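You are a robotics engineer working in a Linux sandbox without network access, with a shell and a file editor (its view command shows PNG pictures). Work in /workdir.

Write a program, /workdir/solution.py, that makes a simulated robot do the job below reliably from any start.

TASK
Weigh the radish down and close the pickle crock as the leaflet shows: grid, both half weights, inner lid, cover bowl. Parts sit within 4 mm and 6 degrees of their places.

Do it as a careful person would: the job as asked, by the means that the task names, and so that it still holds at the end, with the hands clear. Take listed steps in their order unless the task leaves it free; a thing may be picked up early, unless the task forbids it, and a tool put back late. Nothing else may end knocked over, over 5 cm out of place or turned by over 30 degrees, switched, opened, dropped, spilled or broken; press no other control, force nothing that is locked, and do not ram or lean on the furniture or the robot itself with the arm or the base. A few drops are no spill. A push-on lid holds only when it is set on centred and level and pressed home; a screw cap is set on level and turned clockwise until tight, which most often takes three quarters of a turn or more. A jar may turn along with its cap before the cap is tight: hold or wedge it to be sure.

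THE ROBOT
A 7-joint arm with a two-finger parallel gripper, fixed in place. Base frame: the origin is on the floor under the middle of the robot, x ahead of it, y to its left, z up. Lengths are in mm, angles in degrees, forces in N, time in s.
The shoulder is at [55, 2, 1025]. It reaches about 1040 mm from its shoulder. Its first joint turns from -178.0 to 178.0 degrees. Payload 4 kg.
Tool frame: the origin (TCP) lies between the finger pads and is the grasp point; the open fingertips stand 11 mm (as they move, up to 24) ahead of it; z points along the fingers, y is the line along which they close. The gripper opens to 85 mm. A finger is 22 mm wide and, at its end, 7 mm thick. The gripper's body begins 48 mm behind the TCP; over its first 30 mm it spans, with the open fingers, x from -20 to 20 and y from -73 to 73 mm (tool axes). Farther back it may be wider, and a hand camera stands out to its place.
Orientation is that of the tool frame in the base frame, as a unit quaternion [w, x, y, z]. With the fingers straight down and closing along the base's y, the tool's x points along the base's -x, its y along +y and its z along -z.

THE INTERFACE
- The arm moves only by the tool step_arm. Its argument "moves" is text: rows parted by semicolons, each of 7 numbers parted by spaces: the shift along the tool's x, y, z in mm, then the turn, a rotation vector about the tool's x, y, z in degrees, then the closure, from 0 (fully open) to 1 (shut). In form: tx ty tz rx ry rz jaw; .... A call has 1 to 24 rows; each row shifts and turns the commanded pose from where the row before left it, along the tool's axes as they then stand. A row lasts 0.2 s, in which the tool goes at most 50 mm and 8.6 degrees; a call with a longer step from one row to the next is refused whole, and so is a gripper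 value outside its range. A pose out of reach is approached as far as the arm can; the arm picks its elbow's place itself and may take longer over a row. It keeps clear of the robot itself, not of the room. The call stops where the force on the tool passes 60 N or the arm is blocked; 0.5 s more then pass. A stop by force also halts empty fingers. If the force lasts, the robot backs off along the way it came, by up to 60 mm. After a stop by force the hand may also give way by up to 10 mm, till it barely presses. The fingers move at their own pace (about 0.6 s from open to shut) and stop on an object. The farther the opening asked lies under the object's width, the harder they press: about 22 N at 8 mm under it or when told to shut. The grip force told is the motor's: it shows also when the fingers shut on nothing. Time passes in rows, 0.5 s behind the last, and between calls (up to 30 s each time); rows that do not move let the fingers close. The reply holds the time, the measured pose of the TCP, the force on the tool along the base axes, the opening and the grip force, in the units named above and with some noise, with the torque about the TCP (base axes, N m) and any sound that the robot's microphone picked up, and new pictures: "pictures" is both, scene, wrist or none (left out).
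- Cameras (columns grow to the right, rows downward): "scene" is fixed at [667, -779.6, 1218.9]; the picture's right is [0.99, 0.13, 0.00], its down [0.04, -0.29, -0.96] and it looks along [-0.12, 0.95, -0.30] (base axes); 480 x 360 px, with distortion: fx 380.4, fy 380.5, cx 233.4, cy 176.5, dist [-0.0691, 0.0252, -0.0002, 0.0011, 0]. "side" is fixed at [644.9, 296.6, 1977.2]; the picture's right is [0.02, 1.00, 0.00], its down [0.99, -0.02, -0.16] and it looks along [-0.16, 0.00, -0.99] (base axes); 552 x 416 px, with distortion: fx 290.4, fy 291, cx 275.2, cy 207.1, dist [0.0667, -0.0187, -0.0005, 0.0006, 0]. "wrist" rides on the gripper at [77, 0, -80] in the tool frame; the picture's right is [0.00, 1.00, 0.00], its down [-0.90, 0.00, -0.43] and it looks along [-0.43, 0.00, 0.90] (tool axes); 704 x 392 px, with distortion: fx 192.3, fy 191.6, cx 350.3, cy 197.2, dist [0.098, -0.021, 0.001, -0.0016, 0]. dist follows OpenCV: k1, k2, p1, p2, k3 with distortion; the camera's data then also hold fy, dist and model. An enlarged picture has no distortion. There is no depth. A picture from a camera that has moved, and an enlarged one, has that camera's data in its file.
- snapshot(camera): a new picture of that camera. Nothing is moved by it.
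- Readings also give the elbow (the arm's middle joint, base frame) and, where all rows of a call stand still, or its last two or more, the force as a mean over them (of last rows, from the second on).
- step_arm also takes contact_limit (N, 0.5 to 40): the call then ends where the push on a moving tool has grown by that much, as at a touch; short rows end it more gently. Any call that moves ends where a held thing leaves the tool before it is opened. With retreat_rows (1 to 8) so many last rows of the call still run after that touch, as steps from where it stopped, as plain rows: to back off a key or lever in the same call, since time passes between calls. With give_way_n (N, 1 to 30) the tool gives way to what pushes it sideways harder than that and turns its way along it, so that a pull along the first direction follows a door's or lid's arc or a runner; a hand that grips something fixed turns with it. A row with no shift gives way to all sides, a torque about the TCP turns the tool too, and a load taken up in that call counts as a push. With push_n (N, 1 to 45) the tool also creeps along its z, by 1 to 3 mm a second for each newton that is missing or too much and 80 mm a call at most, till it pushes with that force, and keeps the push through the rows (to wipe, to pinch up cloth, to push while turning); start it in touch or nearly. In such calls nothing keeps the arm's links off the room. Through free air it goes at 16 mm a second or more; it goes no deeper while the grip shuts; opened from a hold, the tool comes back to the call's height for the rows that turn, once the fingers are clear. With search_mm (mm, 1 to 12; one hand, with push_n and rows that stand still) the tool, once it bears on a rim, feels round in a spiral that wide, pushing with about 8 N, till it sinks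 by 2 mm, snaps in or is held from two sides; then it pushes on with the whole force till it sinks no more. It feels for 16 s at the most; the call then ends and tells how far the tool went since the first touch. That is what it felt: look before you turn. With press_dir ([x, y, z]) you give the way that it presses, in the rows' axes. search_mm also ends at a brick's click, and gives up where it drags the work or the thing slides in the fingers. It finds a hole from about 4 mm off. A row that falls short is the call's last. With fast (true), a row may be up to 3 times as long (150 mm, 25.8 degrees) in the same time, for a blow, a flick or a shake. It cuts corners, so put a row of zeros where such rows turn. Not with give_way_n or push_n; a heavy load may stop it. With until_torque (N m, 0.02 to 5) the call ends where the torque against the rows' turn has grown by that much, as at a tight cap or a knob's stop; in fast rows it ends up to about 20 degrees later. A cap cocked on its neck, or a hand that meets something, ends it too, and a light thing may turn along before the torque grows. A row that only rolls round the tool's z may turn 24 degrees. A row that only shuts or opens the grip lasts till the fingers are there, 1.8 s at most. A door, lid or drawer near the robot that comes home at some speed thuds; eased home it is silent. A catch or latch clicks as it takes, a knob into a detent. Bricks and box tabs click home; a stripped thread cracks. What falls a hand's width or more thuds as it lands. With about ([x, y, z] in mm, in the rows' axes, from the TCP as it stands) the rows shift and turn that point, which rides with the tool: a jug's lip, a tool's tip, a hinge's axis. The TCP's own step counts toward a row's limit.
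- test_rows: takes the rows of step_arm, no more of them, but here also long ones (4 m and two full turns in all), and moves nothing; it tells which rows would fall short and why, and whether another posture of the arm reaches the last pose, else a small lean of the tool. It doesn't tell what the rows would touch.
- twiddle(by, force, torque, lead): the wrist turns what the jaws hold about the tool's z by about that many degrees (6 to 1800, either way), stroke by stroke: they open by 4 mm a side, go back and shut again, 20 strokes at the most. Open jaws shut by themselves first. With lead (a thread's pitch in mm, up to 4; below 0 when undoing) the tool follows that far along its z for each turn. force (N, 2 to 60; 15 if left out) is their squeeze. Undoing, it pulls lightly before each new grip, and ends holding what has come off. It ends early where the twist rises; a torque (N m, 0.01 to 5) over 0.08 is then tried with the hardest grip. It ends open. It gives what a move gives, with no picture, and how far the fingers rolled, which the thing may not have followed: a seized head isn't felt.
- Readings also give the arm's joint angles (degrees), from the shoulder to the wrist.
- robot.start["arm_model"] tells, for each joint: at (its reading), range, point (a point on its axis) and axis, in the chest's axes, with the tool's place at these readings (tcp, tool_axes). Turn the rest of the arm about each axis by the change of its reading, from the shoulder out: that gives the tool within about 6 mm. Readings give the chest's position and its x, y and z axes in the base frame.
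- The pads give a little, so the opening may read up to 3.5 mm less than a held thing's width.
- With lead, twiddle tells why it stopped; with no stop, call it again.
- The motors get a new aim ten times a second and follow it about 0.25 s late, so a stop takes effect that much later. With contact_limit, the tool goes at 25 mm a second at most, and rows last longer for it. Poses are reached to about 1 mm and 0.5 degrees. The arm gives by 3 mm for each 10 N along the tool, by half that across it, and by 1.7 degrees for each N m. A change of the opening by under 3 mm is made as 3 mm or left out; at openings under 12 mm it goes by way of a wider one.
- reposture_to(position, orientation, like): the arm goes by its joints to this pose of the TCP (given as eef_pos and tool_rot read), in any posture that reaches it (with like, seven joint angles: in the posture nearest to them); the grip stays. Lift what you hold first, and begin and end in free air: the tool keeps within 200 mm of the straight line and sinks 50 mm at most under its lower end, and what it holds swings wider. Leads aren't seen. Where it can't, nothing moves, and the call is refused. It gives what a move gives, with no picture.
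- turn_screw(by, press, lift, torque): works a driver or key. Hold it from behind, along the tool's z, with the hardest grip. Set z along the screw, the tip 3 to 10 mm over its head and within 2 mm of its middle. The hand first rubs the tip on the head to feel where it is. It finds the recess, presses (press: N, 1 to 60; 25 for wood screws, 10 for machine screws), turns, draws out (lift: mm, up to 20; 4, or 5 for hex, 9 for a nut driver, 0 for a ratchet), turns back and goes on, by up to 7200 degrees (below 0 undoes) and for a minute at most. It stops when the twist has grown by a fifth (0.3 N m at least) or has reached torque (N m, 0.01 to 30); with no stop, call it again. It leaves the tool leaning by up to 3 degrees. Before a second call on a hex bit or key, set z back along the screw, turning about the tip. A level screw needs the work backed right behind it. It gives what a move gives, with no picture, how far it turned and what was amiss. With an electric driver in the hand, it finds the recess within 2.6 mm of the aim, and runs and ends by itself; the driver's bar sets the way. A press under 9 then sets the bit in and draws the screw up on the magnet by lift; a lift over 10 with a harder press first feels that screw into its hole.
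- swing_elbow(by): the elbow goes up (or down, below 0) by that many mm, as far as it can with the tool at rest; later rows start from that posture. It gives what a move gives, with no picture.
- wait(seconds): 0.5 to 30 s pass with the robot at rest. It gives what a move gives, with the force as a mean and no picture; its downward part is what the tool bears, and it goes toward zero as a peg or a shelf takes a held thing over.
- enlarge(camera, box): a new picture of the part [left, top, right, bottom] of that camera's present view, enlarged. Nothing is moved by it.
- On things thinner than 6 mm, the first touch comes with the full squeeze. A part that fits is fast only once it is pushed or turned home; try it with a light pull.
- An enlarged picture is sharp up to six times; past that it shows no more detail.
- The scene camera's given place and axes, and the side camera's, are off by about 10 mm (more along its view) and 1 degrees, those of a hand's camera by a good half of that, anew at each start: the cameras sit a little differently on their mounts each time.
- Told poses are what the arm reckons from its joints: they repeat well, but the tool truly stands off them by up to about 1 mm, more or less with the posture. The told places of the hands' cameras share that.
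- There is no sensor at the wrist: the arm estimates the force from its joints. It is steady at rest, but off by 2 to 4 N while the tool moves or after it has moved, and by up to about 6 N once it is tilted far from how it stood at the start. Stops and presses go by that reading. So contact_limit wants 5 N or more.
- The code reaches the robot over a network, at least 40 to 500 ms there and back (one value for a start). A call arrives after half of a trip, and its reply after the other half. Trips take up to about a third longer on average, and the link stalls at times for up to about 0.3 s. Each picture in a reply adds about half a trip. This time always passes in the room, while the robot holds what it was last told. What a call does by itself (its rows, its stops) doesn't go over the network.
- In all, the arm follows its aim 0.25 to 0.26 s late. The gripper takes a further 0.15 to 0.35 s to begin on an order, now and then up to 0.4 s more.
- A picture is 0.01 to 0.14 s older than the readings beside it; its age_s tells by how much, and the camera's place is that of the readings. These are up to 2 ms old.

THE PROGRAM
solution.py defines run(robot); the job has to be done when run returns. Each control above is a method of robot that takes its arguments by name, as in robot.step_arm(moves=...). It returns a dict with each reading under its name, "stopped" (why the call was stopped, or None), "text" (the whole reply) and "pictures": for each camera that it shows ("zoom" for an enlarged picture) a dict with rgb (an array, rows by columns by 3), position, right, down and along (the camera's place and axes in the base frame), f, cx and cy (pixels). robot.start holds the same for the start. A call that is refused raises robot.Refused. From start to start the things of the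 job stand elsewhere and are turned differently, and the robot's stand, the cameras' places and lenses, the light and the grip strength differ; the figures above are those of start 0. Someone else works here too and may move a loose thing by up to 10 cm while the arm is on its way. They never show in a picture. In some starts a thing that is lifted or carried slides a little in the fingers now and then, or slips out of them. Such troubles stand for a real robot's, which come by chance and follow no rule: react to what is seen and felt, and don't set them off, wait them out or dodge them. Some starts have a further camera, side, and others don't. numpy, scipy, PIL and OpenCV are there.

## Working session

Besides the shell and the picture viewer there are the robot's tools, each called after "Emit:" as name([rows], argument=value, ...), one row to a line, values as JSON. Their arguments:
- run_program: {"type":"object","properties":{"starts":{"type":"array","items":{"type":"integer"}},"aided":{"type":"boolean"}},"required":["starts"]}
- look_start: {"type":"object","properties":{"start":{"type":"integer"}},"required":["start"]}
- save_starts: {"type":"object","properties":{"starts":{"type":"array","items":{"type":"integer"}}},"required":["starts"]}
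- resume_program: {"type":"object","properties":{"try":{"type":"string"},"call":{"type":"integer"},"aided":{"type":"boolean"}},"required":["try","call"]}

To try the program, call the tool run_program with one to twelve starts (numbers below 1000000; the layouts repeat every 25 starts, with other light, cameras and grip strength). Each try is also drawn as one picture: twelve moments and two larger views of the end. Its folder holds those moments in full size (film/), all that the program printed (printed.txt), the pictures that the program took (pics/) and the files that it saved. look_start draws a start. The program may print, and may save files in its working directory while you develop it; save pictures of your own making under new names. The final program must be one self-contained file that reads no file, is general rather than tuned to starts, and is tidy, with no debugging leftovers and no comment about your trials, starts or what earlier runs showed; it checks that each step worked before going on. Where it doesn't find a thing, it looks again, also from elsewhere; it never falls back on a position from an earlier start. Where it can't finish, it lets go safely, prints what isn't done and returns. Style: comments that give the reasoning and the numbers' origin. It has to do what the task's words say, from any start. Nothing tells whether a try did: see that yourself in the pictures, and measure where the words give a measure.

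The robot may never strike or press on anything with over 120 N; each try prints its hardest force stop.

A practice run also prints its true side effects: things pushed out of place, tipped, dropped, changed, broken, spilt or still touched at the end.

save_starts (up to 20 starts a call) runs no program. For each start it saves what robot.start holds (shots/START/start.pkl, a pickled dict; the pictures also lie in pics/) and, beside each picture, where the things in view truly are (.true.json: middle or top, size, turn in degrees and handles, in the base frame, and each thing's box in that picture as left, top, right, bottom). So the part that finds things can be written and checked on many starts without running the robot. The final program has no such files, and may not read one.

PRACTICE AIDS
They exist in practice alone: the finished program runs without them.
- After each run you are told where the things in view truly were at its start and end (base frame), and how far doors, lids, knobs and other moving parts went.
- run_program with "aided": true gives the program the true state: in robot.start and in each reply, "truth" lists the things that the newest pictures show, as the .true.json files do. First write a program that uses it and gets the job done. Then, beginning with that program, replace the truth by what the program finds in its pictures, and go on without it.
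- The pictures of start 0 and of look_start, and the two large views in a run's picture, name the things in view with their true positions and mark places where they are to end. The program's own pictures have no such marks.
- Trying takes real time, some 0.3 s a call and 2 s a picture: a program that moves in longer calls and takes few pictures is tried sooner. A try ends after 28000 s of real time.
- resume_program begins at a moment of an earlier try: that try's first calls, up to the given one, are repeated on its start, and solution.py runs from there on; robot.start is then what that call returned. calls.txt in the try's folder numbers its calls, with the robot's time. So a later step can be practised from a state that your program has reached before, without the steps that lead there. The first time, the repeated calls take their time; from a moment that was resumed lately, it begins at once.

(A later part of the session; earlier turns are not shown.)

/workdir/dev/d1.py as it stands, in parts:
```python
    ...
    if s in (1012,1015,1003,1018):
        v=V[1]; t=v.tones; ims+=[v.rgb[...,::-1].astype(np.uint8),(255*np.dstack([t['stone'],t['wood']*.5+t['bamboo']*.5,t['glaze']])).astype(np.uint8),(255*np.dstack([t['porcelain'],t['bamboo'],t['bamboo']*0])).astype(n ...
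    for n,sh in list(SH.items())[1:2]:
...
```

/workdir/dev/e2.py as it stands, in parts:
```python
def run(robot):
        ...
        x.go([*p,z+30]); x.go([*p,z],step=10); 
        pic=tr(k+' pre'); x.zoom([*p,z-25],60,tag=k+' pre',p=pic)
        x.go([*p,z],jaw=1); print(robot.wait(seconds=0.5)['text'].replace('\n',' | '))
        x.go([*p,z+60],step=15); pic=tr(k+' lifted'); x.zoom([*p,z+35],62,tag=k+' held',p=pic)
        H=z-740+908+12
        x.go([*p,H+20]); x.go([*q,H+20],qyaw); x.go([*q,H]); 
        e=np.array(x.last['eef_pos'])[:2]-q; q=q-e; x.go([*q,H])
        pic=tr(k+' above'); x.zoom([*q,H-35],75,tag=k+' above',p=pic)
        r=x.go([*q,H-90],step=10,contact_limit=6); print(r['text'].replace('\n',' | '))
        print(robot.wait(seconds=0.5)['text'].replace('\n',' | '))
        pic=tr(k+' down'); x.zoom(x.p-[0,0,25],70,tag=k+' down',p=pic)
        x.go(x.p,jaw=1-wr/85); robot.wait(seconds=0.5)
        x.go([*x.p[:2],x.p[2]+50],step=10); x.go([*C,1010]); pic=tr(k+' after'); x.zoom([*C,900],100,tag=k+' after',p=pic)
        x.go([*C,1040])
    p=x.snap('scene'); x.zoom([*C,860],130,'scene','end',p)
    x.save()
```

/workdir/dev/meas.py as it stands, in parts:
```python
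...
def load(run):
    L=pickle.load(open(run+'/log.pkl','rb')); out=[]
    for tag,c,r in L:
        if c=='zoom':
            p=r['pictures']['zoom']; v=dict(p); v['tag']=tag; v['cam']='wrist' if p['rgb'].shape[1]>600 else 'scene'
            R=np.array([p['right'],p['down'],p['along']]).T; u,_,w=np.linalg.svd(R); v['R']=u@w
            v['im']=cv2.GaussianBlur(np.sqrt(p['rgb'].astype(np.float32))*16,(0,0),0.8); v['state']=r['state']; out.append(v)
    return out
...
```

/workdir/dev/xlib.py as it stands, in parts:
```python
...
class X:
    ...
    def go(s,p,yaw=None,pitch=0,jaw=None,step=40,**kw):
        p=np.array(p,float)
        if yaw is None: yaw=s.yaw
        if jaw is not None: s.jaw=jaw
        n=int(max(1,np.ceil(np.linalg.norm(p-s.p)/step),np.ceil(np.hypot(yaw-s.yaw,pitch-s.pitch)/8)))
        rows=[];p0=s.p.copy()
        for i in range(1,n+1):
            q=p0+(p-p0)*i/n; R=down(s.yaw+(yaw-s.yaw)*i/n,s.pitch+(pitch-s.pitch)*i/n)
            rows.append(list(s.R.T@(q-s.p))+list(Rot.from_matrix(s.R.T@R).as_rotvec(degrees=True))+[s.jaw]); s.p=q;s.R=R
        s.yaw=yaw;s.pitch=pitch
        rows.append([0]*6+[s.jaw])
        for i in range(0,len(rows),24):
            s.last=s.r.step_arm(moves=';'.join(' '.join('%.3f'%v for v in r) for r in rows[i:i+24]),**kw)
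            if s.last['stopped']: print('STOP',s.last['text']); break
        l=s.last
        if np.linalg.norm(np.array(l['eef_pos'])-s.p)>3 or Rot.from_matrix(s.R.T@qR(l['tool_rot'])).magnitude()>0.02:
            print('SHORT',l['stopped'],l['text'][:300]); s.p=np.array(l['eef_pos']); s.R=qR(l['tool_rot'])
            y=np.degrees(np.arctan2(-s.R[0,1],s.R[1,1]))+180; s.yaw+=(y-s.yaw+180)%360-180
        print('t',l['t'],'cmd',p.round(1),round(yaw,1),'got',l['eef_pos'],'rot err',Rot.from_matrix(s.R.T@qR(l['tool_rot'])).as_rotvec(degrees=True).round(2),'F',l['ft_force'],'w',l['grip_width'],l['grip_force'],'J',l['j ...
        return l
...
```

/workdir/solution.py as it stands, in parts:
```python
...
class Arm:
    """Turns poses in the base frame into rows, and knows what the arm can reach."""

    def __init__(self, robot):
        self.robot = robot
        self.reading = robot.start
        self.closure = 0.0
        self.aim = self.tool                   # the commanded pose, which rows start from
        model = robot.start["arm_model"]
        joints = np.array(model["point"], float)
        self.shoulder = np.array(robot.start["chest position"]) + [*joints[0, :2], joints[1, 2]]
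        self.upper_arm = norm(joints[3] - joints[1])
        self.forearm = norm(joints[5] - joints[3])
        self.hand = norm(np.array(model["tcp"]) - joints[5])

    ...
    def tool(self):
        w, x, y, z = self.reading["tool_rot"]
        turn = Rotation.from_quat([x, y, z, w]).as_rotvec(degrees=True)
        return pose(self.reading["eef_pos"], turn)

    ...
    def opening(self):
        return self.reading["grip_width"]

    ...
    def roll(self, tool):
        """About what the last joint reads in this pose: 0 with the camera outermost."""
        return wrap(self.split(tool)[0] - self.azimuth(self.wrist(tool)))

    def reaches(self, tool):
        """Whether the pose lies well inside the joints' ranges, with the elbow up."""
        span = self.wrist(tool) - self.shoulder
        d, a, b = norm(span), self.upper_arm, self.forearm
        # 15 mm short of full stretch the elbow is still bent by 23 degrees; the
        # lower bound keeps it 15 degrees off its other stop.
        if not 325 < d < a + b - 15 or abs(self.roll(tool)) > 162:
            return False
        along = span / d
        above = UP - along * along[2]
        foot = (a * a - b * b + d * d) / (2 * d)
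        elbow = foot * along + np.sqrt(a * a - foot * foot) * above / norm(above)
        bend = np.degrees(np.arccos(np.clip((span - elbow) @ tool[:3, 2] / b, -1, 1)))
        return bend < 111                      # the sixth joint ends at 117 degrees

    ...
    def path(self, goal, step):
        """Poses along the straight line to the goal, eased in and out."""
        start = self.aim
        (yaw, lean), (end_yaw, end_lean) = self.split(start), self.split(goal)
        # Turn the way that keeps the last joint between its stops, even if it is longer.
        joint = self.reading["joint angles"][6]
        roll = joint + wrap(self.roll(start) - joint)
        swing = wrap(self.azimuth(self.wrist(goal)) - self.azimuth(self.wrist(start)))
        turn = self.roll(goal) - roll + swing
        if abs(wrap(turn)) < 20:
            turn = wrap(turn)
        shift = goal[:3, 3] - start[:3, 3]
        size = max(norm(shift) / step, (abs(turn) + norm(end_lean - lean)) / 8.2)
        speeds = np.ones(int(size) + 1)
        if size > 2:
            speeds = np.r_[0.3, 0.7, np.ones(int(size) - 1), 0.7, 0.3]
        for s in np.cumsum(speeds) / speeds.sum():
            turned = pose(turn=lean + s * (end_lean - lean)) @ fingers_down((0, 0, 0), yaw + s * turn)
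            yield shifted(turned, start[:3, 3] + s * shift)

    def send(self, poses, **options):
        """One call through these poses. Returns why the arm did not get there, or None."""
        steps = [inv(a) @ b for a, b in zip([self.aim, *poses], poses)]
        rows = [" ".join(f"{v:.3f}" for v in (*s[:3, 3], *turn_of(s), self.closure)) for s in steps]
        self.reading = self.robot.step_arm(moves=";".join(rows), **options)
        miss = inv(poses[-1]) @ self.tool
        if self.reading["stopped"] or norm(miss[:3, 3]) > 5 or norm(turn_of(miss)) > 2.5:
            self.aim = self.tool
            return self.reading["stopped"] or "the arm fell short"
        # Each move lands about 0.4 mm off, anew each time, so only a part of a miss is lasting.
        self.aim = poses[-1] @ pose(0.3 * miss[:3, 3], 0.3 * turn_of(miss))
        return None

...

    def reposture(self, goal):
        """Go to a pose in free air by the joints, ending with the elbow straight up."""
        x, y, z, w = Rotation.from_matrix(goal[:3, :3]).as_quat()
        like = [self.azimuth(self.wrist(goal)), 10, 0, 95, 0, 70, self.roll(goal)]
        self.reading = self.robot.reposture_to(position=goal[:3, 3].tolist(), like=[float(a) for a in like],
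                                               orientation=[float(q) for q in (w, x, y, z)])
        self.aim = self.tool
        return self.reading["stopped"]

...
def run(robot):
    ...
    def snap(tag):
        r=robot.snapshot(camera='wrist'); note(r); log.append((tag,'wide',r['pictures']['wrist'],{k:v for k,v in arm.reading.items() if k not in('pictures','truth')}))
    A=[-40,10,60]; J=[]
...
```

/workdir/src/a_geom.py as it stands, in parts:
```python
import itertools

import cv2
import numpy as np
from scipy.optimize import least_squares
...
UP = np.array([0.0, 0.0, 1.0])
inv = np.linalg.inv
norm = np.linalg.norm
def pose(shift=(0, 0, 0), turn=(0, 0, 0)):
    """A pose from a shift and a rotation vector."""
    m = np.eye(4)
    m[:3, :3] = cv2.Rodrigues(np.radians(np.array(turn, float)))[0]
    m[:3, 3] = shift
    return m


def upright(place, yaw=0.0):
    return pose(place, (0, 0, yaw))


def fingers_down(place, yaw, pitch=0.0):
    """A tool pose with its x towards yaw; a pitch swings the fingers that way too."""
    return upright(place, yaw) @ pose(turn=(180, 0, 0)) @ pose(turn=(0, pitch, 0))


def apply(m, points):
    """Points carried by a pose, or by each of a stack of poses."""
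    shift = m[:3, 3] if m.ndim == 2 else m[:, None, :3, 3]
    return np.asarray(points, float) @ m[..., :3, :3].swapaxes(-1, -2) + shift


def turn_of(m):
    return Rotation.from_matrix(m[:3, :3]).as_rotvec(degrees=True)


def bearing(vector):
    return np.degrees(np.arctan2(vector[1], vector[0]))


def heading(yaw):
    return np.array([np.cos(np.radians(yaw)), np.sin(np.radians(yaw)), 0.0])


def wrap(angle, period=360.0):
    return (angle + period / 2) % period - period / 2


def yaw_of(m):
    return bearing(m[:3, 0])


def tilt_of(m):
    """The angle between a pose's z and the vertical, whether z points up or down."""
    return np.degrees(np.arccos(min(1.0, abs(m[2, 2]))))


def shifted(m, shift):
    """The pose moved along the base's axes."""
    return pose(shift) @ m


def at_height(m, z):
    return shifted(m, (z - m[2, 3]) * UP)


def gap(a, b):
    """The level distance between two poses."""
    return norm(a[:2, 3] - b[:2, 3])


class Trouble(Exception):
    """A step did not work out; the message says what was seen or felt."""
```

```bash
cd /workdir; mkdir -p old; cp -r src old/src1; cat > src/b_shapes.py <<'E'
# ---------------------------------------------------------------------------
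# Shapes. Sizes are measured on enlarged pictures of the parts and of the hand.
# A part's frame stands on its underside, on the crock's axis once it is seated.
# ---------------------------------------------------------------------------

def arc(radius, z, count, first=0.0, last=360.0, centre=(0, 0), slopes=None):
    """Points on a level circle, as rows of place, tangent and two face normals.

    Without slopes the circle is a crease. With them (the elevations of the normals below
    and above it) it lies on a smooth surface and shows only where it is the outline.
    """
    a = np.radians(first + (last - first) * (np.arange(count) + 0.5) / count)
    out = np.c_[np.cos(a), np.sin(a), 0 * a]
    faces = [np.cos(s) * out + np.sin(s) * UP for s in np.radians(slopes or [])]
    return np.hstack([radius * out + [*centre, z], np.cross(UP, out),
                      *(faces or [np.zeros((count, 6))])])


def line(start, end, count):
    """Points on a straight crease, in the same form."""
    start, end = np.array(start, float), np.array(end, float)
    s = (np.arange(count)[:, None] + 0.5) / count
    tangent = np.tile((end - start) / norm(end - start), (count, 1))
    return np.hstack([start + s * (end - start), tangent, np.zeros((count, 6))])


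def turned_outline(profile, count):
    """The circles that can be the outline of a smooth body with this (radius, z) profile."""
    rise = np.diff(np.array(profile, float), axis=0)
    slopes = list(np.degrees(np.arctan2(-rise[:, 0], rise[:, 1])))
    return [arc(r, z, count, slopes=pair)
            for (r, z), pair in zip(profile[1:], zip(slopes, slopes[1:]))]


def radius_of(p, y=0.0):
    return np.hypot(p[..., 0], p[..., 1] - y)


@dataclass(eq=False)
class Shape:
    """What the camera and the hand need to know of a thing."""

    name: str
    curves: list            # its edges
    solid: object           # (points, margin) -> which of them lie in the grown body
    material: str = ""      # a key of View.tones
    radius: float = 0       # of its outline from above ...
    level: float = 0        # ... which lies at this height ...
    flat: float = -np.inf   # ... and is cut off straight below this y
    period: int = 0         # it looks the same after this turn; 0 if it is round
    seat: float = 0         # its underside's height over the table when it is in place
    handle: tuple = (0, 0, 0)       # where the fingertips go: 3 mm over the handle's foot
    width: float = 0                # of the handle
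    grip_yaws: tuple = tuple(range(0, 360, 30))     # of the tool's x, in its own frame

    def __post_init__(self):
        self.edges = np.vstack(self.curves)


RIM_RADIUS, RIM_Z = 92.0, 154.0                 # the moat's outer rim
NECK_BORE, NECK_RADIUS, NECK_Z = 53.0, 58.0, 168.0
BAR_HALF, WEIGHT_FLAT, WEIGHT_RADIUS, KNOB_Y = 4.0, 5.0, 50.0, 25.0
BOWL_PROFILE = [(66.8, 0), (66.8, 44), (64.5, 52.5), (57, 62), (42, 70), (22, 74)]


def crock_solid(p, margin):
    r, z = radius_of(p), p[..., 2]
    outside = np.interp(z, [0, 40, 85, 122, 130, RIM_Z], [60, 79, 88, 70, 77, RIM_RADIUS]) + margin
    moat = between(r, NECK_RADIUS + margin, np.interp(z, [132, RIM_Z], [74, 88]) - margin) & (z > 132)
    top = np.where(r < NECK_RADIUS + margin, NECK_Z, RIM_Z)
    return between(r, NECK_BORE - margin, outside) & between(z, 0, top + margin) & ~moat


def grid_solid(p, margin):
    return (np.abs(p) < np.array([46, BAR_HALF, 28]) + margin).all(-1) & (p[..., 2] > 5)


def weight_solid(p, margin):
    half = (radius_of(p) < WEIGHT_RADIUS + margin) & (p[..., 1] > WEIGHT_FLAT - margin)
    top = np.where(radius_of(p, KNOB_Y) < 10.5 + margin, 32, 13.5)
    return half & between(p[..., 2], -margin, top + margin)


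def lid_solid(p, margin):
    top = np.where(radius_of(p) < 11.5 + margin, 30, 10.5)
    return (radius_of(p) < 58 + margin) & between(p[..., 2], 7 - margin, top + margin)


def bowl_solid(p, margin):
    r, z = zip(*BOWL_PROFILE)
    return (radius_of(p) < np.interp(p[..., 2], z, r) + margin) & between(p[..., 2], -margin, 88 + margin)


def grid_curves():
    """The ring, the bar along x, and the slats across it: 8.5 mm wide, every 12.5 mm."""
    curves = [arc(50.5, 5, 70), arc(45.5, 5, 70)]
    for side in (1, -1):
        curves.append(line((-43, BAR_HALF * side, 26.8), (43, BAR_HALF * side, 26.8), 30))
        for x in side * np.array([4.25, 8.25, 16.75, 20.75, 29.25, 33.25]):
            end = np.sqrt(42 ** 2 - x ** 2) - 3
            curves += [line((x, 7 * half, 4.6), (x, end * half, 4.6), 5) for half in (1, -1)]
    return curves


def weight_curves():
    """The slab's upper and lower edges, which a bevel draws in a little, and the knob's top."""
    curves = [arc(9.2, 32, 24, centre=(0, KNOB_Y))]
    for z, count in ((13.3, 60), (0.4, 30)):
        curves += [arc(49.8, z, count, 8, 172), line((-48, 5.4, z), (48, 5.4, z), count)]
    return curves


CROCK = Shape("crock", [arc(RIM_RADIUS - 0.2, RIM_Z + 0.3, 140), arc(87.6, RIM_Z + 0.3, 60),
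                        arc(NECK_RADIUS, NECK_Z - 1.3, 50)],
              crock_solid, "glaze", RIM_RADIUS, RIM_Z)
GRID = Shape("grid", grid_curves(), grid_solid, "bamboo", 50.5, 5, period=180,
             seat=118, handle=(0, 0, 8), width=8, grip_yaws=(0, 180))
# The fingers only fit into the neck beside a weight's knob if they close roughly along its flat.
WEIGHT = Shape("half weight", weight_curves(), weight_solid, "stone", WEIGHT_RADIUS, 13, WEIGHT_FLAT, 360,
               seat=123, handle=(0, KNOB_Y, 16.5), width=21,
               grip_yaws=tuple(side + off for side in (-90, 90) for off in range(-40, 41, 10)))
LID = Shape("inner lid", [arc(58, 10.3, 110), arc(10, 30, 20), arc(12, 27.8, 20)], lid_solid, "glaze", 58, 10,
            seat=161, handle=(0, 0, 15), width=23.5)
BOWL = Shape("cover bowl", [*turned_outline(BOWL_PROFILE, 110), arc(67, 0.8, 70), arc(19.9, 88, 30),
                            arc(23.7, 87, 30)], bowl_solid, "porcelain", 67, 44,
             seat=132, handle=(0, 0, 74), width=47.5)


def fingertip(opening):
    """How far the tips stand ahead of the TCP: the fingers swing on 57 mm links."""
    return np.sqrt(57.0 ** 2 - (opening / 2 - 5.8) ** 2) - 32.6


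def finger_section(opening, z):
    """How far the fingers reach out at that tool z: along the tool's x, and along its y."""
    tip = fingertip(opening)
    heights = [-75, tip - 57, tip - 45, tip - 33, tip - 8, tip]
    return (np.interp(z, heights, [20, 19, 11, 11, 11, 11]),
            np.interp(z, heights, opening / 2 + np.array([76 - opening / 2, 35, 30, 15, 13, 8])))


def finger_shape(opening):
    """The pads' edges that face the wrist camera, and all of the hand that can hide things."""
    tip, curves = fingertip(opening), []
    root = tip - 37.5
    for side in (1, -1):
        # A pad is 22 by 7 mm; of these 7, the first 1.8 are dark rubber and the rest pale metal.
        inner, metal, outer = side * (opening / 2 + np.array([0.2, 1.8, 7]))
        curves += [line((11, metal, root + 1), (11, metal, tip - 6), 20),
                   line((11, outer, root + 1), (11, outer, tip - 6), 20),
                   line((-11, inner, root + 1), (-11, inner, tip - 6), 20),
                   line((11, metal + side / 2, root), (11, outer - side / 2, root), 10),
                   line((9.5, inner + side, tip - 1.5), (9.5, outer - side, tip - 1.5), 10),
                   line((-5, inner, tip), (5, inner, tip), 8)]

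    def solid(p, margin):
        x, y, z = np.abs(p[..., 0]), np.abs(p[..., 1]), p[..., 2]
        thick, wide = finger_section(opening, z)
        apart = (y > opening / 2 - margin) | (z < -48 + margin)
        return apart & (x < thick + margin) & (y < wide + margin) & (z < tip + margin)

    return Shape("fingers", curves, solid)


def hand_points(opening):
    """Points all over the hand, in the tool frame: the fingers, the body and what is bolted to it."""
    points = [lattice((-x, 0, x), (-y, 0, y), [z]) for z in np.linspace(-90, fingertip(opening), 24)
              for x, y in [finger_section(opening, z)]]
    boxes = [((-38, 38), (-38, 38), (-150, -90)),           # body
             ((38, 100), (-20, 20), (-127, -93)),           # wrist camera and its bracket
             ((-59, -32), (-18, 18), (-131, -90)),          # cable box
             ((-46, 80), (-46, 46), (-175, -150))]          # the arm's last link
    return np.vstack(points + [lattice(*(np.linspace(*span, 5) for span in box)) for box in boxes])


E
cat > src/c_view.py <<'E'
# ---------------------------------------------------------------------------
# Pictures, and fitting shapes to the edges in them
# ---------------------------------------------------------------------------

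def sample(image, at):
    """The image's values at pixel positions (an array of shape n x m x 2)."""
    return cv2.remap(image.astype(np.float32), at.astype(np.float32), None, cv2.INTER_LINEAR,
                     borderMode=cv2.BORDER_REPLICATE)


def blurred(image, sigma):
    return cv2.GaussianBlur(image.astype(np.float32), (0, 0), sigma)


def ramp(value, zero, one):
    return np.clip((value - zero) / (one - zero), 0, 1)


def edge_field(image, blur):
    """Edge direction as a doubled angle (two channels), near unit length on clear edges.

    Strength is levelled off so that a faint outline counts as much as a highlight.
    """
    gx, gy = (cv2.Sobel(image, cv2.CV_32F, *d, scale=1 / 8) for d in ((1, 0), (0, 1)))
    field = blurred(np.dstack([(gx * gx - gy * gy).sum(-1), (2 * gx * gy).sum(-1),
                               (gx * gx + gy * gy).sum(-1)]), blur)
    return field[..., :2] / (field[..., 2:] + 4)


class View:
    """One wrist picture, with the poses of the tool and of the camera (eye) that took it."""

    def __init__(self, picture, tool, mount, opening):
        self.rgb = np.asarray(picture["rgb"], np.float32)
        # The square root evens out contrast and grain between light and shade.
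        self.image = blurred(16 * np.sqrt(self.rgb), 0.8)
        self.size = np.array(self.rgb.shape[1::-1])
        self.focal = np.array([picture["f"], picture.get("fy", picture["f"])])
        self.centre = np.array([picture["cx"], picture["cy"]])
        self.lens = picture.get("dist", np.zeros(5))
        self.tool, self.eye = tool, tool @ mount
        self.fingers = finger_shape(opening)

    def pixels(self, points):
        """Where points in the camera's frame appear; those outside the lens's field go far off."""
        z = np.maximum(points[..., 2], 1e-3)
        x, y = points[..., 0] / z, points[..., 1] / z
        k1, k2, p1, p2, _ = self.lens
        r2 = np.minimum(x * x + y * y, 4.5)
        k = 1 + k1 * r2 + k2 * r2 * r2
        bent = np.stack([x * k + 2 * p1 * x * y + p2 * (r2 + 2 * x * x),
                         y * k + 2 * p2 * x * y + p1 * (r2 + 2 * y * y)], -1)
        return np.clip(bent * self.focal + self.centre, -1e4, 1e4)

    def project(self, points):
        return self.pixels(apply(inv(self.eye), points))

    def frames(self, pixels):
        return between(pixels, 3, self.size - 4).all(-1)

    def shown_edges(self, shape, place, others):
        """The shape's edge points that nothing hides: itself, the fingers or the other (shape, place)."""
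        edges = shape.edges
        points = apply(place, edges[:, :3])
        sight = unit(self.eye[:3, 3] - points)
        own = sight @ place[:3, :3]
        smooth = edges[:, 6:].any(1)
        outline = (own * edges[:, 6:9]).sum(1) * (own * edges[:, 9:]).sum(1) <= 0
        shown = self.frames(self.project(points)) & (outline | ~smooth)
        rays = points[:, None] + sight[:, None] * np.arange(2.0, 190, 2.5)[:, None]
        shown &= ~shape.solid(apply(inv(place), rays), -0.8).any(1)
        for body, at in [(self.fingers, self.tool), *others]:
            if body is not shape or at is not place and shape is not self.fingers:
                shown &= ~body.solid(apply(inv(at), rays), 0.7).any(1)
        return edges[shown]

    def outline(self, edges, place):
        """Pixel positions and unit normals of edge points."""
        at = self.project(apply(place, edges[:, :3]))
        along = unit(self.project(apply(place, edges[:, :3] + 0.1 * edges[:, 3:6])) - at)
        return at, along[..., ::-1] * [1, -1]

    def seek_edges(self, at, normal, reach):
        """Along each normal, the best edge within reach (pixels): its place, and if there is one."""
        s = np.arange(-np.ceil(reach) - 1.5, np.ceil(reach) + 1.6, 0.5)
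        lines = at[:, None] + normal[:, None] * s[:, None]
        along = (normal[:, ::-1] * [1, -1])[:, None]
        profile = np.mean([sample(self.image, lines + k * along) for k in range(-2, 3)], 0)
        slope = norm(profile[:, 2:] - profile[:, :-2], axis=-1)
        before, peak, after, s = slope[:, :-2], slope[:, 1:-1], slope[:, 2:], s[2:-2]
        merit = np.sqrt(peak) * np.exp(-(s / reach) ** 2) * ((peak >= before) & (peak > after) & (peak > 2))
        best = np.arange(len(at)), merit.argmax(1)
        bend = np.minimum((before - 2 * peak + after)[best], -1e-6)
        offset = s[best[1]] + np.clip(0.25 * (before - after)[best] / bend, -0.5, 0.5)
        return at + normal * offset[:, None], merit[best] > 0

    def fit(self, shape, place, ranges, others=(), pivot=None):
        """Move a shape till its edges fall on the picture's.

        ranges: how far it may shift along and turn about the pivot's axes (its own, unless
        given), either way. Returns its place and the share of its edges that was found.
        """
        pivot = place if pivot is None else pivot
        body, ranges = inv(pivot) @ place, np.array(ranges, float)
        free = np.diag(ranges)[ranges > 0]

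        def placing(x):
            move = x @ free
            return pivot @ pose(move[:3], move[3:]) @ body

        edges = self.shown_edges(shape, place, others)
        if len(edges) < 20:
            return place, 0.0
        scale = self.focal[0] / np.median(apply(inv(self.eye) @ place, edges[:, :3])[:, 2])   # pixels per mm
        # First guesses, spaced so that no edge lies much over 1 mm from where one of them puts it.
        at, normal = self.outline(edges, place)
        sweeps = [np.abs(((self.outline(edges, placing(x))[0] - at) * normal).sum(1)).max() / scale
                  for x in np.eye(len(free))]
        guesses = lattice(*(np.arange(-n, n + 1) / (n + 0.5) for n in (np.array(sweeps) / 2).astype(int)))
        at, n = self.outline(edges, np.array([placing(x) for x in guesses]))
        doubled = np.dstack([n[..., 0] ** 2 - n[..., 1] ** 2, 2 * n[..., 0] * n[..., 1]])
        field = sample(edge_field(self.image, max(1.0, 0.6 * scale)), at)
        scores = ((field * doubled).sum(-1) * self.frames(at)).sum(-1)
        fits = [self.refine(shape, placing, x, others, scale) for x in guesses[np.argsort(-scores)[:4]]]
        return max(fits, key=lambda result: result[1])

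    def refine(self, shape, placing, x, others, scale):
        """Least squares on the edges found near the shape's, in ever narrower bands."""
        for reach in (2.0, 1.2, 0.7, 0.6):
            edges = self.shown_edges(shape, placing(x), others)
            if len(edges) < 20:
                return placing(x), 0.0
            at, normal = self.outline(edges, placing(x))
            window = max(reach * scale, 1.5)
            found, good = self.seek_edges(at, normal, window)

            def misses(x):
                return ((self.project(apply(placing(x), edges[:, :3])) - found) * normal).sum(1)[good] / window

            def residuals(x):
                # A miss of over a third of the band is most likely another edge, so it counts little.
                m = misses(x)
                return np.r_[np.sign(m) * np.sqrt(np.log1p((3 * m) ** 2)), 2 * x]

            x = least_squares(residuals, x, max_nfev=8, ftol=1e-4).x
        return placing(x), (np.abs(misses(x)) < 0.6).sum() / len(edges)

    @cached_property
    def tones(self):
        """Per pixel, how much it looks like each material, from 0 to 1.

        Colours are logarithms of ratios, taken against the wood nearby, so that neither the
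        lamp's strength nor a colour cast matters. Wood is the yellowest large surface. Stone
        and porcelain lie 0.33 under it in green to blue and 0.24 in red to green, the floor
        0.25 in green to blue; in green, the brown glaze is 0.75 darker, porcelain 0.55 lighter.
        """
        red, green, blue = np.log(blurred(self.rgb, 1.0) + 4).transpose(2, 0, 1)
        lit = green > np.percentile(green, 35)
        bare = lit & (np.abs(green - blue - np.percentile((green - blue)[lit], 88) + 0.03) < 0.08)

        def against_wood(channel):
            total, count = (blurred(cv2.resize(m.astype(np.float32), None, fx=1 / 8, fy=1 / 8,
                                               interpolation=cv2.INTER_AREA), 4) for m in (channel * bare, bare))
            wood = (total + 1e-3 * np.median(channel[bare])) / (count + 1e-3)
            return channel - cv2.resize(wood, channel.shape[::-1])

        warm, yellow, light = (against_wood(c) for c in (red - green, green - blue, green))
        grey = ramp(yellow, -0.1, -0.2) * ramp(warm, -0.05, -0.12)
        # Bamboo has the wood's colour; the grid tells by being stripy all over, not just along an edge.
        stripes = np.sqrt(blurred((green - blurred(green, 2.5)) ** 2, 2.5))
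        stripy = ramp(stripes, 0.02, 0.045) * ramp(yellow, -0.16, -0.08) * ramp(blurred(light, 3), -0.9, -0.65)
        return {"wood": ramp(yellow, -0.17, -0.09) * ramp(warm, 0.22, 0.14) * ramp(light, -0.8, -0.55),
                "bamboo": ramp(blurred(stripy, 6), 0.65, 0.85),
                "stone": grey * ramp(light, 0.4, 0.25) * ramp(light, -0.8, -0.55),
                "porcelain": grey * ramp(light, -0.1, 0.15),
                "glaze": ramp(light, -0.2, -0.45) * ramp(warm, -0.22, -0.12)}


E
cat > src/d_find.py <<'E'
# ---------------------------------------------------------------------------
# Spotting things on the wooden table
# ---------------------------------------------------------------------------

CELL = 3.0          # mm per cell of a plan: about a pixel's size at survey height


class Plan:
    """A picture laid out flat, as if all in it stood at one height."""

    def __init__(self, view, z):
        steps = CELL * np.arange(-190, 191)
        x, y = np.meshgrid(view.eye[0, 3] + steps, view.eye[1, 3] + steps)
        self.places = np.dstack([x, y, np.full_like(x, z)])
        self.pixels = view.project(self.places)
        self.shown = view.frames(self.pixels)

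    def lay(self, image):
        return sample(image, self.pixels)


@lru_cache(maxsize=None)
def stencils(shape, yaw):
    """Filters for a thing's edges (two), for its inside and for the band of table round it."""
    count = int(shape.radius / CELL) + 10
    x, y = CELL * np.mgrid[-count:count + 1, -count:count + 1][::-1]
    outside = np.maximum(np.hypot(x, y) - shape.radius, shape.flat - np.dstack([x, y]) @ heading(yaw + 90)[:2])
    edges = shape.edges[np.abs(shape.edges[:, 2] - shape.level) < 5]
    points, along = (apply(upright((0, 0, 0), yaw), edges[:, k:k + 3]) for k in (0, 3))
    near = np.exp(-((x[..., None] - points[:, 0]) ** 2 + (y[..., None] - points[:, 1]) ** 2) / 5)
    near /= near.sum()
    inside, band = outside < -5, between(outside, 8, 26)
    return (near @ (along[:, 1] ** 2 - along[:, 0] ** 2), near @ (-2 * along[:, 0] * along[:, 1]),
            inside / inside.sum(), band / band.sum())


def spot(view, shape, table):
    """The best few (score, place) for a thing standing on a table of that height.

    A good one has the thing's edges and material and has wood round it, which the drawings
    on the leaflet have not. Things in full view score 0.5 to 1, most other places under 0.3.
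    """
    plan = Plan(view, table + shape.level)
    field = edge_field(plan.lay(view.image), 1.0)
    layers = [m * plan.shown for m in (field[..., 0], field[..., 1], plan.lay(view.tones[shape.material]),
                                       plan.lay(view.tones["wood"]))]
    yaws = range(0, shape.period or 1, 15)
    power = 0.3 if shape is GRID else 1         # from afar the grid's fine edges run together
    scores = []
    for yaw in yaws:
        a, b, inside, band = (cv2.filter2D(m, -1, k) for m, k in zip(layers, stencils(shape, yaw)))
        scores.append(ramp(a + b, 0, 1) ** power * inside * ramp(band, 0.1, 0.7))
    best, found = np.max(scores, axis=0), []
    for _ in range(3):
        cell = np.unravel_index(best.argmax(), best.shape)
        yaw = yaws[np.argmax([s[cell] for s in scores])]
        found.append((best[cell], upright([*plan.places[cell][:2], table], yaw)))
        best[norm(plan.places - plan.places[cell], axis=-1) < 45] = 0
    return found


def likeness(view, shape, place):
    """How much the picture shows of the thing's material where the thing should be, from 0 to 1."""
    points = lattice(range(-60, 61, 4), range(-60, 61, 4), [shape.level])
    points = points[(radius_of(points) < 0.75 * shape.radius) & (points[:, 1] > shape.flat + 8)]
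    return sample(view.tones[shape.material], view.project(apply(place, points))[None]).mean()


def table_bearing(views, table):
    """The direction of the longest straight border of the wood: the table's long edge."""
    points = []
    for view in views:
        plan = Plan(view, table)
        wood = blurred(plan.lay(view.tones["wood"]), 1.0)
        points.append(plan.places[between(wood, 0.3, 0.7) & plan.shown])
    points, angles = np.vstack(points), np.arange(0, 180, 0.5)
    votes = [np.unique(points @ heading(a + 90) // (2 * CELL), return_counts=True)[1].max() for a in angles]
    return angles[np.argmax(votes)]


E
python3 - <<'E'
s=open('src/a_geom.py').read()
s=s.replace("import itertools\n","import itertools\nfrom dataclasses import dataclass\nfrom functools import cached_property, lru_cache\n")
s=s.replace('''class Trouble''','''def unit(vectors):
    return vectors / (norm(vectors, axis=-1, keepdims=True) + 1e-12)


def between(value, low, high):
    return (value > low) & (value < high)


def lattice(*ranges):
    return np.array(list(itertools.product(*ranges)), float)


class Trouble''')
open('src/a_geom.py','w').write(s)
s=open('src/c_view.py').read()
s=s.replace("            if body is not shape or at is not place and shape is not self.fingers:\n","            if shape is not self.fingers:\n")
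open('src/c_view.py','w').write(s)
E
cat > src/e_arm.py <<'E'
# ---------------------------------------------------------------------------
# The arm
# ---------------------------------------------------------------------------

class Arm:
    """Turns poses in the base frame into rows, and knows what the arm can reach."""

    def __init__(self, robot):
        self.robot = robot
        self.reading = robot.start
        self.aim = self.tool                    # the commanded pose, which rows start from
        self.asked_opening = 85.0
        model = robot.start["arm_model"]
        joints = np.array(model["point"], float)
        self.shoulder = np.array(robot.start["chest position"]) + [*joints[0, :2], joints[1, 2]]
        self.upper_arm = norm(joints[3] - joints[1])
        self.forearm = norm(joints[5] - joints[3])
        self.hand = norm(np.array(model["tcp"]) - joints[5])

    @property
    def tool(self):
        w, x, y, z = self.reading["tool_rot"]
        return pose(self.reading["eef_pos"], Rotation.from_quat([x, y, z, w]).as_rotvec(degrees=True))

    @property
    def opening(self):
        return self.reading["grip_width"]

    def wrist(self, tool):
        return tool[:3, 3] - self.hand * tool[:3, 2]

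    def azimuth(self, place):
        return bearing(place - self.shoulder)

    @staticmethod
    def split(tool):
        """A tool pose as a yaw with the fingers straight down, then a lean about its own axes."""
        axis = unit(np.cross(-UP, tool[:3, 2])) * tilt_of(tool)
        down = pose(turn=-axis) @ tool
        return yaw_of(down), axis @ down[:3, :3]

    def roll(self, tool):
        """About what the last joint reads in this pose: 0 with the camera outermost."""
        return wrap(self.split(tool)[0] - self.azimuth(self.wrist(tool)))

    def reaches(self, tool):
        """Whether the pose lies well inside the joints' ranges, with the elbow up."""
        span = self.wrist(tool) - self.shoulder
        d, a, b = norm(span), self.upper_arm, self.forearm
        # 15 mm short of full stretch the elbow is still bent by 23 degrees, and the lower bound
        # keeps it 15 off its other stop. The last joint ends at 178; a swivelled elbow takes 15.
        if not 325 < d < a + b - 15 or abs(self.roll(tool)) > 162:
            return False
        along = span / d
        foot = (a * a - b * b + d * d) / (2 * d)
        elbow = foot * along + np.sqrt(a * a - foot * foot) * unit(UP - along * along[2])
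        bend = np.degrees(np.arccos(np.clip((span - elbow) @ tool[:3, 2] / b, -1, 1)))
        return bend < 111                       # the sixth joint ends at 117 degrees

    def path(self, start, goal, step=45.0):
        """Poses along the straight line to the goal, eased in and out. A held thing stays level."""
        (yaw, lean), (_, end_lean) = self.split(start), self.split(goal)
        # Turn the way that keeps the last joint between its stops, even if it is the longer one.
        swing = wrap(self.azimuth(self.wrist(goal)) - self.azimuth(self.wrist(start)))
        turn = self.roll(goal) - self.roll(start) + swing
        shift = goal[:3, 3] - start[:3, 3]
        size = max(norm(shift) / step, (abs(turn) + norm(end_lean - lean)) / 8.2)       # 8.6 degrees a row
        speeds = np.r_[0.3, 0.7, np.ones(int(size) - 1), 0.7, 0.3] if size > 2 else np.ones(int(size) + 1)
        return [fingers_down(start[:3, 3] + s * shift, yaw + s * turn) @ pose(turn=lean + s * (end_lean - lean))
                for s in np.cumsum(speeds) / speeds.sum()]

    def send(self, poses, **options):
        """One call through these poses. Returns why the arm did not get there, or None."""
        closure = 1 - self.asked_opening / 85
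        steps = [inv(a) @ b for a, b in zip([self.aim, *poses], poses)]
        rows = [" ".join(f"{v:.3f}" for v in (*s[:3, 3], *turn_of(s), closure)) for s in steps]
        self.reading = self.robot.step_arm(moves=";".join(rows), **options)
        miss = inv(poses[-1]) @ self.tool
        if self.reading["stopped"] or norm(miss[:3, 3]) > 5 or norm(turn_of(miss)) > 2.5:
            self.aim = self.tool
            return self.reading["stopped"] or "the arm fell short"
        # Each move lands about 0.4 mm off, anew each time, so only a part of a miss is lasting.
        self.aim = poses[-1] @ pose(0.3 * miss[:3, 3], 0.3 * turn_of(miss))
        return None

    def move(self, *goals, step=45.0, **options):
        """Go through the goals in turn. Returns why the arm stopped on the way, or None."""
        poses = [p for a, b in zip([self.aim, *goals], goals) for p in self.path(a, b, step)]
        for batch in np.array_split(poses, (len(poses) + 23) // 24):
            stopped = self.send(batch, **options)
            if stopped:
                return stopped
        return None

    def reposture(self, goal):
        """Go to a pose in free air by the joints, ending with the elbow up."""
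        x, y, z, w = Rotation.from_matrix(goal[:3, :3]).as_quat().tolist()
        like = np.array([self.azimuth(self.wrist(goal)), 10, 0, 95, 0, 70, self.roll(goal)])
        try:
            self.reading = self.robot.reposture_to(position=goal[:3, 3].tolist(), orientation=[w, x, y, z],
                                                   like=like.tolist())
        except self.robot.Refused as refusal:
            return str(refusal)
        self.aim = self.tool
        return self.reading["stopped"]

    def travel(self, goal):
        """Go through free air; if the rows run a joint into its stop, finish by the joints."""
        stopped = self.move(goal)
        if stopped and not self.reading["stopped"]:
            stopped = self.reposture(goal)
        if stopped:
            raise Trouble(f"stopped on the way ({stopped})")

    def set_opening(self, width):
        """Open or shut the fingers; a row that does only this lasts till they are there."""
        self.asked_opening = width
        self.send([self.aim] * 2)


E
cat > src/f_job.py <<'E'
# ---------------------------------------------------------------------------
# Looking
# ---------------------------------------------------------------------------

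LOOK_HEIGHT = 260.0     # of the TCP over the table: the tips clear the closed crock by 16 mm
FOUND = 0.5             # a fit counts if it finds this share of a thing's edges; chance gives 0.3


class Eyes:
    """Moves the wrist camera about and measures things in its pictures."""

    def __init__(self, robot, arm):
        self.robot, self.arm = robot, arm
        self.told_mounts = []
        self.mount = None                       # the camera's true pose on the tool
        self.lens = self.view(robot.start["pictures"]["wrist"])
        self.surveyed = []                      # wide views to search for things
        self.visited = []                       # (shape, place) that these views show but are used up
        self.table = None                       # its height

    def view(self, picture):
        # The camera's told pose is finer than the tool's reading, so the tool's is taken from it.
        axes = Rotation.from_matrix(np.array([picture["right"], picture["down"], picture["along"]]).T)
        told = pose(picture["position"], axes.as_rotvec(degrees=True))
        mount = inv(self.arm.tool) @ told
        self.told_mounts.append([mount[:3, 3], turn_of(mount)])
        mount = pose(*np.median(self.told_mounts, axis=0))
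        if self.mount is None:
            self.mount = mount
        return View(picture, told @ inv(mount), self.mount, self.arm.opening)

    def wide(self):
        return self.view(self.robot.snapshot(camera="wrist")["pictures"]["wrist"])

    def enlarged(self, points):
        """An enlarged picture that holds these points."""
        pixels = self.lens.pixels(apply(inv(self.arm.tool @ self.mount), points))
        low = np.clip(pixels.min(0), 0, self.lens.size - 40)
        high = np.clip(pixels.max(0), low + 40, self.lens.size)
        reply = self.robot.enlarge(camera="wrist", box=[int(v) for v in (*low, *high)])
        return self.view(reply["pictures"]["zoom"])

    def close_up(self, *things):
        """An enlarged picture of these (shape, place), with 12 mm to spare all round."""
        spare = lattice(*[(-12, 12)] * 2, [0])[:, None]
        return self.enlarged(np.vstack([(apply(place, shape.edges[:, :3]) + spare).reshape(-1, 3)
                                        for shape, place in things]))

    def calibrate(self):
        """Find the camera's true place on the hand from where the open fingers appear.

        It is told to about 6 mm across its view, twice that along it, and 0.6 degrees.
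        """
        for ranges in ((16, 16, 36, 0, 0, 0), (1.5, 1.5, 2, 1.2, 1.2, 1.2)):
            view = self.enlarged(apply(self.arm.tool, lattice((-20, 25), (-62, 62), (-32, 20))))
            seen, share = view.fit(view.fingers, view.tool, ranges, pivot=view.eye)
            if share < 0.4:
                return False
            self.mount = inv(seen) @ view.eye
        return share > 0.6

    def survey(self, stations):
        """Take wide views, looking straight down, from these (azimuth, distance) round the shoulder."""
        arm, self.surveyed, self.visited = self.arm, [], []
        calibrated = self.table is not None
        if abs(stations[-1][0] - arm.azimuth(arm.tool[:3, 3])) < abs(stations[0][0] - arm.azimuth(arm.tool[:3, 3])):
            stations = stations[::-1]
        for azimuth, distance in stations:
            # 105 mm over the shoulder is about as high as the hand starts, well over all on the table.
            goal = fingers_down(arm.shoulder + distance * heading(azimuth) + 105 * UP, azimuth, 25)
            if self.surveyed or arm.reposture(goal):
                arm.travel(goal)
            calibrated = calibrated or self.calibrate()
            self.surveyed.append(self.wide())
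        if not calibrated:
            raise Trouble("the fingers do not show as they should in the wrist camera")

    def look_down_on(self, shape, place):
        """Bring the camera over a thing, leaning the hand as little as its reach allows."""
        target = place[:3, 3] + shape.level * UP
        for pitch in sorted(range(-20, 41, 5), key=abs):
            tool = fingers_down(target, self.arm.azimuth(target), pitch)
            tool = shifted(tool, -55 * tool[:3, 0])             # between the camera's axis and the tool's
            tool = shifted(tool, (self.table + LOOK_HEIGHT - tool[2, 3]) * tool[:3, 2] / tool[2, 2])
            if self.arm.reaches(tool):
                self.arm.travel(tool)
                return self.wide()
        return None

    def inspect(self, shape, near, others):
        """The exact place of a thing on the table at or about a place, or None."""
        for _ in range(3):
            view = self.look_down_on(shape, near)
            # It may have been moved by 100 mm since it was seen.
            seen = [p for score, p in spot(view, shape, self.table) if score > 0.25 and gap(p, near) < 130] if view else []
            if not seen:
                return None
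            centred, near = gap(seen[0], near) < 45, seen[0]
            if centred:
                break
        ranges = (9, 9, 16 * (shape is CROCK), 0, 0, 15 * bool(shape.period))
        place, share = self.close_up((shape, near)).fit(shape, near, ranges, others)
        return place if share > FOUND else None

    def sightings(self, shape, tables):
        """The places in the survey that are worth a closer look, best first."""
        seen = [s for view in self.surveyed for table in tables for s in spot(view, shape, table)]
        for score, place in sorted(seen, key=lambda s: -s[0]):
            if score > 0.3 and all(s is not shape or gap(p, place) > 50 for s, p in self.visited):
                self.visited.append((shape, place))
                yield place

    def find(self, shape, others=()):
        """Find a thing on the table: in the views at hand, then in new ones from ever more places."""
        for stations in (None, [(-40, 440), (10, 440), (60, 440)],
                         [(-75, 480), (-45, 620), (-15, 330), (15, 620), (45, 330), (75, 620), (105, 480)]):
            if stations:
                self.survey(stations)
            # Till the crock has given the table's height, its apparent size has to.
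            known = self.table
            tables = [known] if known else self.arm.shoulder[2] - np.arange(180, 400, 20)
            for near in itertools.islice(self.sightings(shape, tables), 3):
                self.table = near[2, 3]
                place = self.inspect(shape, near, others)
                self.table = known
                if place is not None:
                    self.table = known or place[2, 3]
                    return place
        raise Trouble(f"the {shape.name} is nowhere to be seen")


# ---------------------------------------------------------------------------
# The job
# ---------------------------------------------------------------------------

CARRY = NECK_Z + 35     # a carried part's underside over the table; it may slide down a little
HOVER = NECK_Z + 14     # the same while it is lined up with the crock
PITCHES = (0, 5, -5, 10, -10, 15, -15, 20, -20, 26, -26)


def grip_on(shape, yaw, pitch):
    """The tool's pose in a part's frame. A pitch turns the pads about a point 8 mm up the handle."""
    middle = np.array(shape.handle) + 8 * UP
    # The tips' corners are rounded, but one of them dips with the pitch; keep it as high.
    dip = 7 * np.sin(np.radians(abs(pitch))) - 8 * (1 - np.cos(np.radians(pitch)))
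    return fingers_down(middle + dip * UP, yaw, pitch) @ pose((0, 0, 8 - fingertip(shape.width)))


class Job:
    def __init__(self, robot):
        self.arm = Arm(robot)
        self.eyes = Eyes(robot, self.arm)
        self.crock = None       # its place, with x along the table
        self.placed = []        # (shape, its place in the crock's frame)
        self.taken = None       # (shape, the hand's way out from where it was) while a part is held

    def prepare(self):
        crock = self.eyes.find(CROCK)
        self.crock = upright(crock[:3, 3], table_bearing(self.eyes.surveyed, self.eyes.table))

    def stack(self):
        """The crock and what is in it, as (shape, place)."""
        return [(CROCK, self.crock), *((shape, self.crock @ place) for shape, place in self.placed)]

    # ----- Planning

    def seats(self, shape):
        """Where the next part may go, in the crock's frame."""
        if shape is not WEIGHT:
            # The leaflet shows the grid's bar along the table; the round parts may have any turn.
            return [upright(shape.seat * UP, yaw) for yaw in range(0, 360, shape.period or 30)]
        grid, seats = self.placed[0][1], []
        for yaw in (yaw_of(grid), yaw_of(grid) + 180):
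            outward = heading(yaw + 90)
            # Half way between touching the bar, wherever the grid lies, and touching the neck.
            shift = (grid[:3, 3] @ outward + BAR_HALF - WEIGHT_FLAT + NECK_BORE - WEIGHT_RADIUS) / 2
            if all(place[:3, 1] @ outward < 0 for _, place in self.placed[1:]):
                seats.append(upright(shift * outward + shape.seat * UP, yaw))
        return seats

    def seat_near(self, shape, place):
        """The seat that is turned most like this place, in the base frame."""
        return min((self.crock @ seat for seat in self.seats(shape)),
                   key=lambda seat: abs(wrap(yaw_of(seat) - yaw_of(place))))

    def room(self, tool, points):
        """How far the hand stays from the crock, taken as a plain ring so that all above is free too."""
        p = apply(inv(self.crock) @ tool, points)
        return np.max([NECK_BORE - radius_of(p), radius_of(p) - RIM_RADIUS, p[:, 2] - NECK_Z], axis=0).min()

    def way_out(self, shape, place, tool):
        """The hand's poses from a grip up to carrying height."""
        # A part that lies nearly under the crock's rim is lifted a little away from it.
        apart = gap(place, self.crock)
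        aside = max(0, RIM_RADIUS + shape.radius + 12 - apart) * (apart > RIM_RADIUS)
        aside = aside * heading(bearing(place[:3, 3] - self.crock[:3, 3]))
        rise = self.eyes.table + CARRY - place[2, 3]
        lifted, top = (shifted(tool, z * UP + aside) for z in (min(rise, 100), rise))
        # The arm reaches less far up there: once over the other parts, it may draw in.
        inward = -heading(self.arm.azimuth(top[:3, 3]))
        tops = (shifted(top, d * inward) for d in (0, 15, 30, 45, -15, -30))
        return [tool, lifted, next((t for t in tops if self.arm.reaches(t)), top)]

    def plan(self, shape, place):
        """The best grip that serves both to take the part and to seat it, and that seat."""
        arm, options = self.arm, []
        taking, leaving = (hand_points(w) for w in (self.take_opening(shape, place), shape.width + 8))
        for yaw, pitch in lattice(shape.grip_yaws, PITCHES):
            grip = grip_on(shape, yaw, pitch)
            room = self.room(place @ grip, taking)
            if room < 1.5 or not arm.reaches(place @ grip):
                continue
            # In degrees of pitch: a tight fit costs most, then a wound-up wrist.
            cost = abs(pitch) + max(0, 15 - room) + (arm.roll(place @ grip) / 70) ** 2
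            if shape is WEIGHT:                 # from over its flat side the camera sees the bar too
                cost += 2 * heading(yaw)[1] + 0.1 * abs(wrap(yaw - 90, 180))
            for seat in (self.crock @ seat for seat in self.seats(shape)):
                options.append((cost + (arm.roll(seat @ grip) / 70) ** 2, grip, seat))
        for _, grip, seat in sorted(options, key=lambda option: option[0]):
            way = self.way_out(shape, place, place @ grip)
            over = at_height(seat, self.eyes.table + CARRY) @ grip
            if (self.room(seat @ grip, leaving) > 1.5 and all(map(arm.reaches, [*way, over, seat @ grip]))
                    and all(map(arm.reaches, arm.path(way[-1], over)))):
                return grip, seat
        raise Trouble("the arm finds no way to grip it there")

    def take_opening(self, shape, place):
        """10 mm to spare on each side of the handle, or 4 inside the crock."""
        return shape.width + (20 if gap(place, self.crock) > RIM_RADIUS else 8)

    # ----- Handling

    def check_held(self, shape):
        # The pads give, so the opening may read 3.5 mm under the handle's width.
        if not -4 < self.arm.opening - shape.width < 3:
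            raise Trouble(f"the fingers read {self.arm.opening:.0f} mm, so they do not hold its handle")

    def take(self, shape, place):
        """Grip the part and lift it. Returns its pose in the tool frame, and its seat."""
        arm = self.arm
        grip, seat = self.plan(shape, place)
        _, lifted, top = self.way_out(shape, place, place @ grip)
        arm.asked_opening = self.take_opening(shape, place)
        arm.travel(top)
        # Down by touch, in case something has been moved; a last look with the tips 25 mm over the handle.
        if arm.move(lifted, shifted(place @ grip, 45 * UP), step=20, contact_limit=12):
            raise Trouble("the hand met something on its way down")
        ranges = (5, 5, 0, 0, 0, 5 * bool(shape.period))
        place, share = self.eyes.close_up((shape, place)).fit(shape, place, ranges, self.stack())
        if share < FOUND:
            raise Trouble("it is no longer where it was")
        way = self.way_out(shape, place, place @ grip)
        arm.move(shifted(way[0], 30 * UP))
        arm.move(way[0], step=5, contact_limit=8)
        if arm.tool[2, 3] > way[0][2, 3] + 4:
            raise Trouble("the fingers did not get down beside its handle")
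        self.taken = shape, way
        arm.set_opening(0)
        self.check_held(shape)
        held = inv(arm.tool) @ place
        stopped = arm.move(shifted(arm.aim, 10 * UP), *way[1:], step=25)
        self.check_held(shape)
        if stopped and arm.tool[2, 3] < way[2][2, 3] - 10:
            raise Trouble(f"stopped while lifting it ({stopped})")
        return held, seat

    def line_up(self, shape, held, seat):
        """Hold the part right over its seat, measuring it and the crock in the same picture."""
        arm = self.arm
        for _ in range(5):
            view = self.eyes.close_up((shape, arm.tool @ held), (CROCK, self.crock))
            # Between the pads it can slide along them and swing about the line between them.
            pads = view.tool @ pose((0, 0, fingertip(shape.width) - 8))
            ranges = (4, 1.5, 16, 1, 5, 4 * bool(shape.period))
            place, share = view.fit(shape, view.tool @ held, ranges, pivot=pads)
            if share < FOUND:
                raise Trouble("it does not show between the fingers as it should")
            held = inv(view.tool) @ place
            self.measure_crock(view, [(shape, place)])
            seat = self.seat_near(shape, seat)
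            hover = at_height(seat, self.eyes.table + HOVER)
            lined_up = gap(place, hover) < 2 and norm(turn_of(inv(hover) @ place)) < 2 and place[2, 3] < hover[2, 3] + 6
            arm.travel(hover @ inv(held))
            self.check_held(shape)
            if lined_up:
                return held, seat
        raise Trouble("it would not line up with the crock")

    def insert(self, shape, held, seat):
        """Carry the part over, lower it by touch, and let go once it bears at its seat's height."""
        arm = self.arm
        for _ in range(4):
            arm.travel(at_height(seat, self.eyes.table + CARRY) @ inv(held))
            self.check_held(shape)
            held, seat = self.line_up(shape, held, seat)
            seated = seat @ inv(held)
            # The last stretch goes at 15 mm/s, as a stop takes 0.25 s to take effect.
            touched = (arm.move(shifted(seated, 8 * UP), step=10, contact_limit=8)
                       or arm.move(shifted(seated, -8 * UP), step=3, contact_limit=6))
            self.check_held(shape)
            if touched and arm.tool[2, 3] < seated[2, 3] + 3.5:
                self.taken = None
                arm.set_opening(shape.width + 8)
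                return
            print(f"The {shape.name} stopped {arm.tool[2, 3] - seated[2, 3]:.0f} mm over its seat.")
            arm.travel(at_height(arm.aim @ held, self.eyes.table + CARRY) @ inv(held))
        raise Trouble("it would not go down into its seat")

    def rise(self):
        """Go straight up, drawing in as far as the arm needs, till the hand clears the crock."""
        arm = self.arm
        if arm.aim[2, 3] < self.eyes.table + LOOK_HEIGHT - 5:
            top = at_height(arm.aim, self.eyes.table + LOOK_HEIGHT)
            tops = (shifted(top, -d * heading(arm.azimuth(top[:3, 3]))) for d in range(0, 90, 10))
            first = at_height(arm.aim, min(arm.aim[2, 3] + 90, top[2, 3]))
            arm.move(first, next((t for t in tops if arm.reaches(t)), top), step=25)

    def clear_hand(self):
        """Put back what the fingers still hold, open them and take the hand up."""
        arm = self.arm
        if self.taken:
            (shape, way), self.taken = self.taken, None
            if arm.opening > 3 and norm(arm.tool[:3, 3] - way[0][:3, 3]) > 5:
                arm.move(at_height(arm.aim, max(arm.aim[2, 3], way[2][2, 3] + 10)), shifted(way[2], 10 * UP))
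                arm.move(way[1], shifted(way[0], -5 * UP), step=10, contact_limit=8)
            arm.set_opening(min(85, max(arm.opening, shape.width) + 8))
        if self.eyes.table:
            self.rise()

    # ----- Checking

    def measure_crock(self, view, others=()):
        crock, share = view.fit(CROCK, self.crock, (6, 6, 0, 0, 0, 0), [*self.stack()[1:], *others])
        if share < FOUND:
            raise Trouble("the crock is no longer where it was")
        self.crock = crock

    def look_in_crock(self, shape):
        """Where the part lies in the crock, or None if it is not there."""
        eyes = self.eyes
        eyes.look_down_on(CROCK, self.crock)
        wide, view = eyes.wide(), eyes.close_up((CROCK, self.crock))
        found = []
        for seat in self.seats(shape)[:2 if shape is WEIGHT else 1]:
            seat = self.crock @ seat
            if likeness(wide, shape, seat) > 0.3:
                found.append(view.fit(shape, seat, (5, 5, 8, 3, 3, 6 * bool(shape.period)), self.stack()))
        place, share = max(found, key=lambda f: f[1], default=(None, 0))
        inside = [(shape, place)] if share > FOUND else []
        try:
            self.measure_crock(view, inside)
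        except Trouble:
            self.crock = upright(eyes.find(CROCK)[:3, 3], yaw_of(self.crock))
            return self.look_in_crock(shape)
        if shape is WEIGHT:                     # it may have nudged the grid
            grid, share = view.fit(GRID, self.stack()[1][1], (3, 3, 0, 0, 0, 3), [*self.stack()[::2], *inside])
            if share > FOUND:
                self.placed[0] = GRID, inv(self.crock) @ grid
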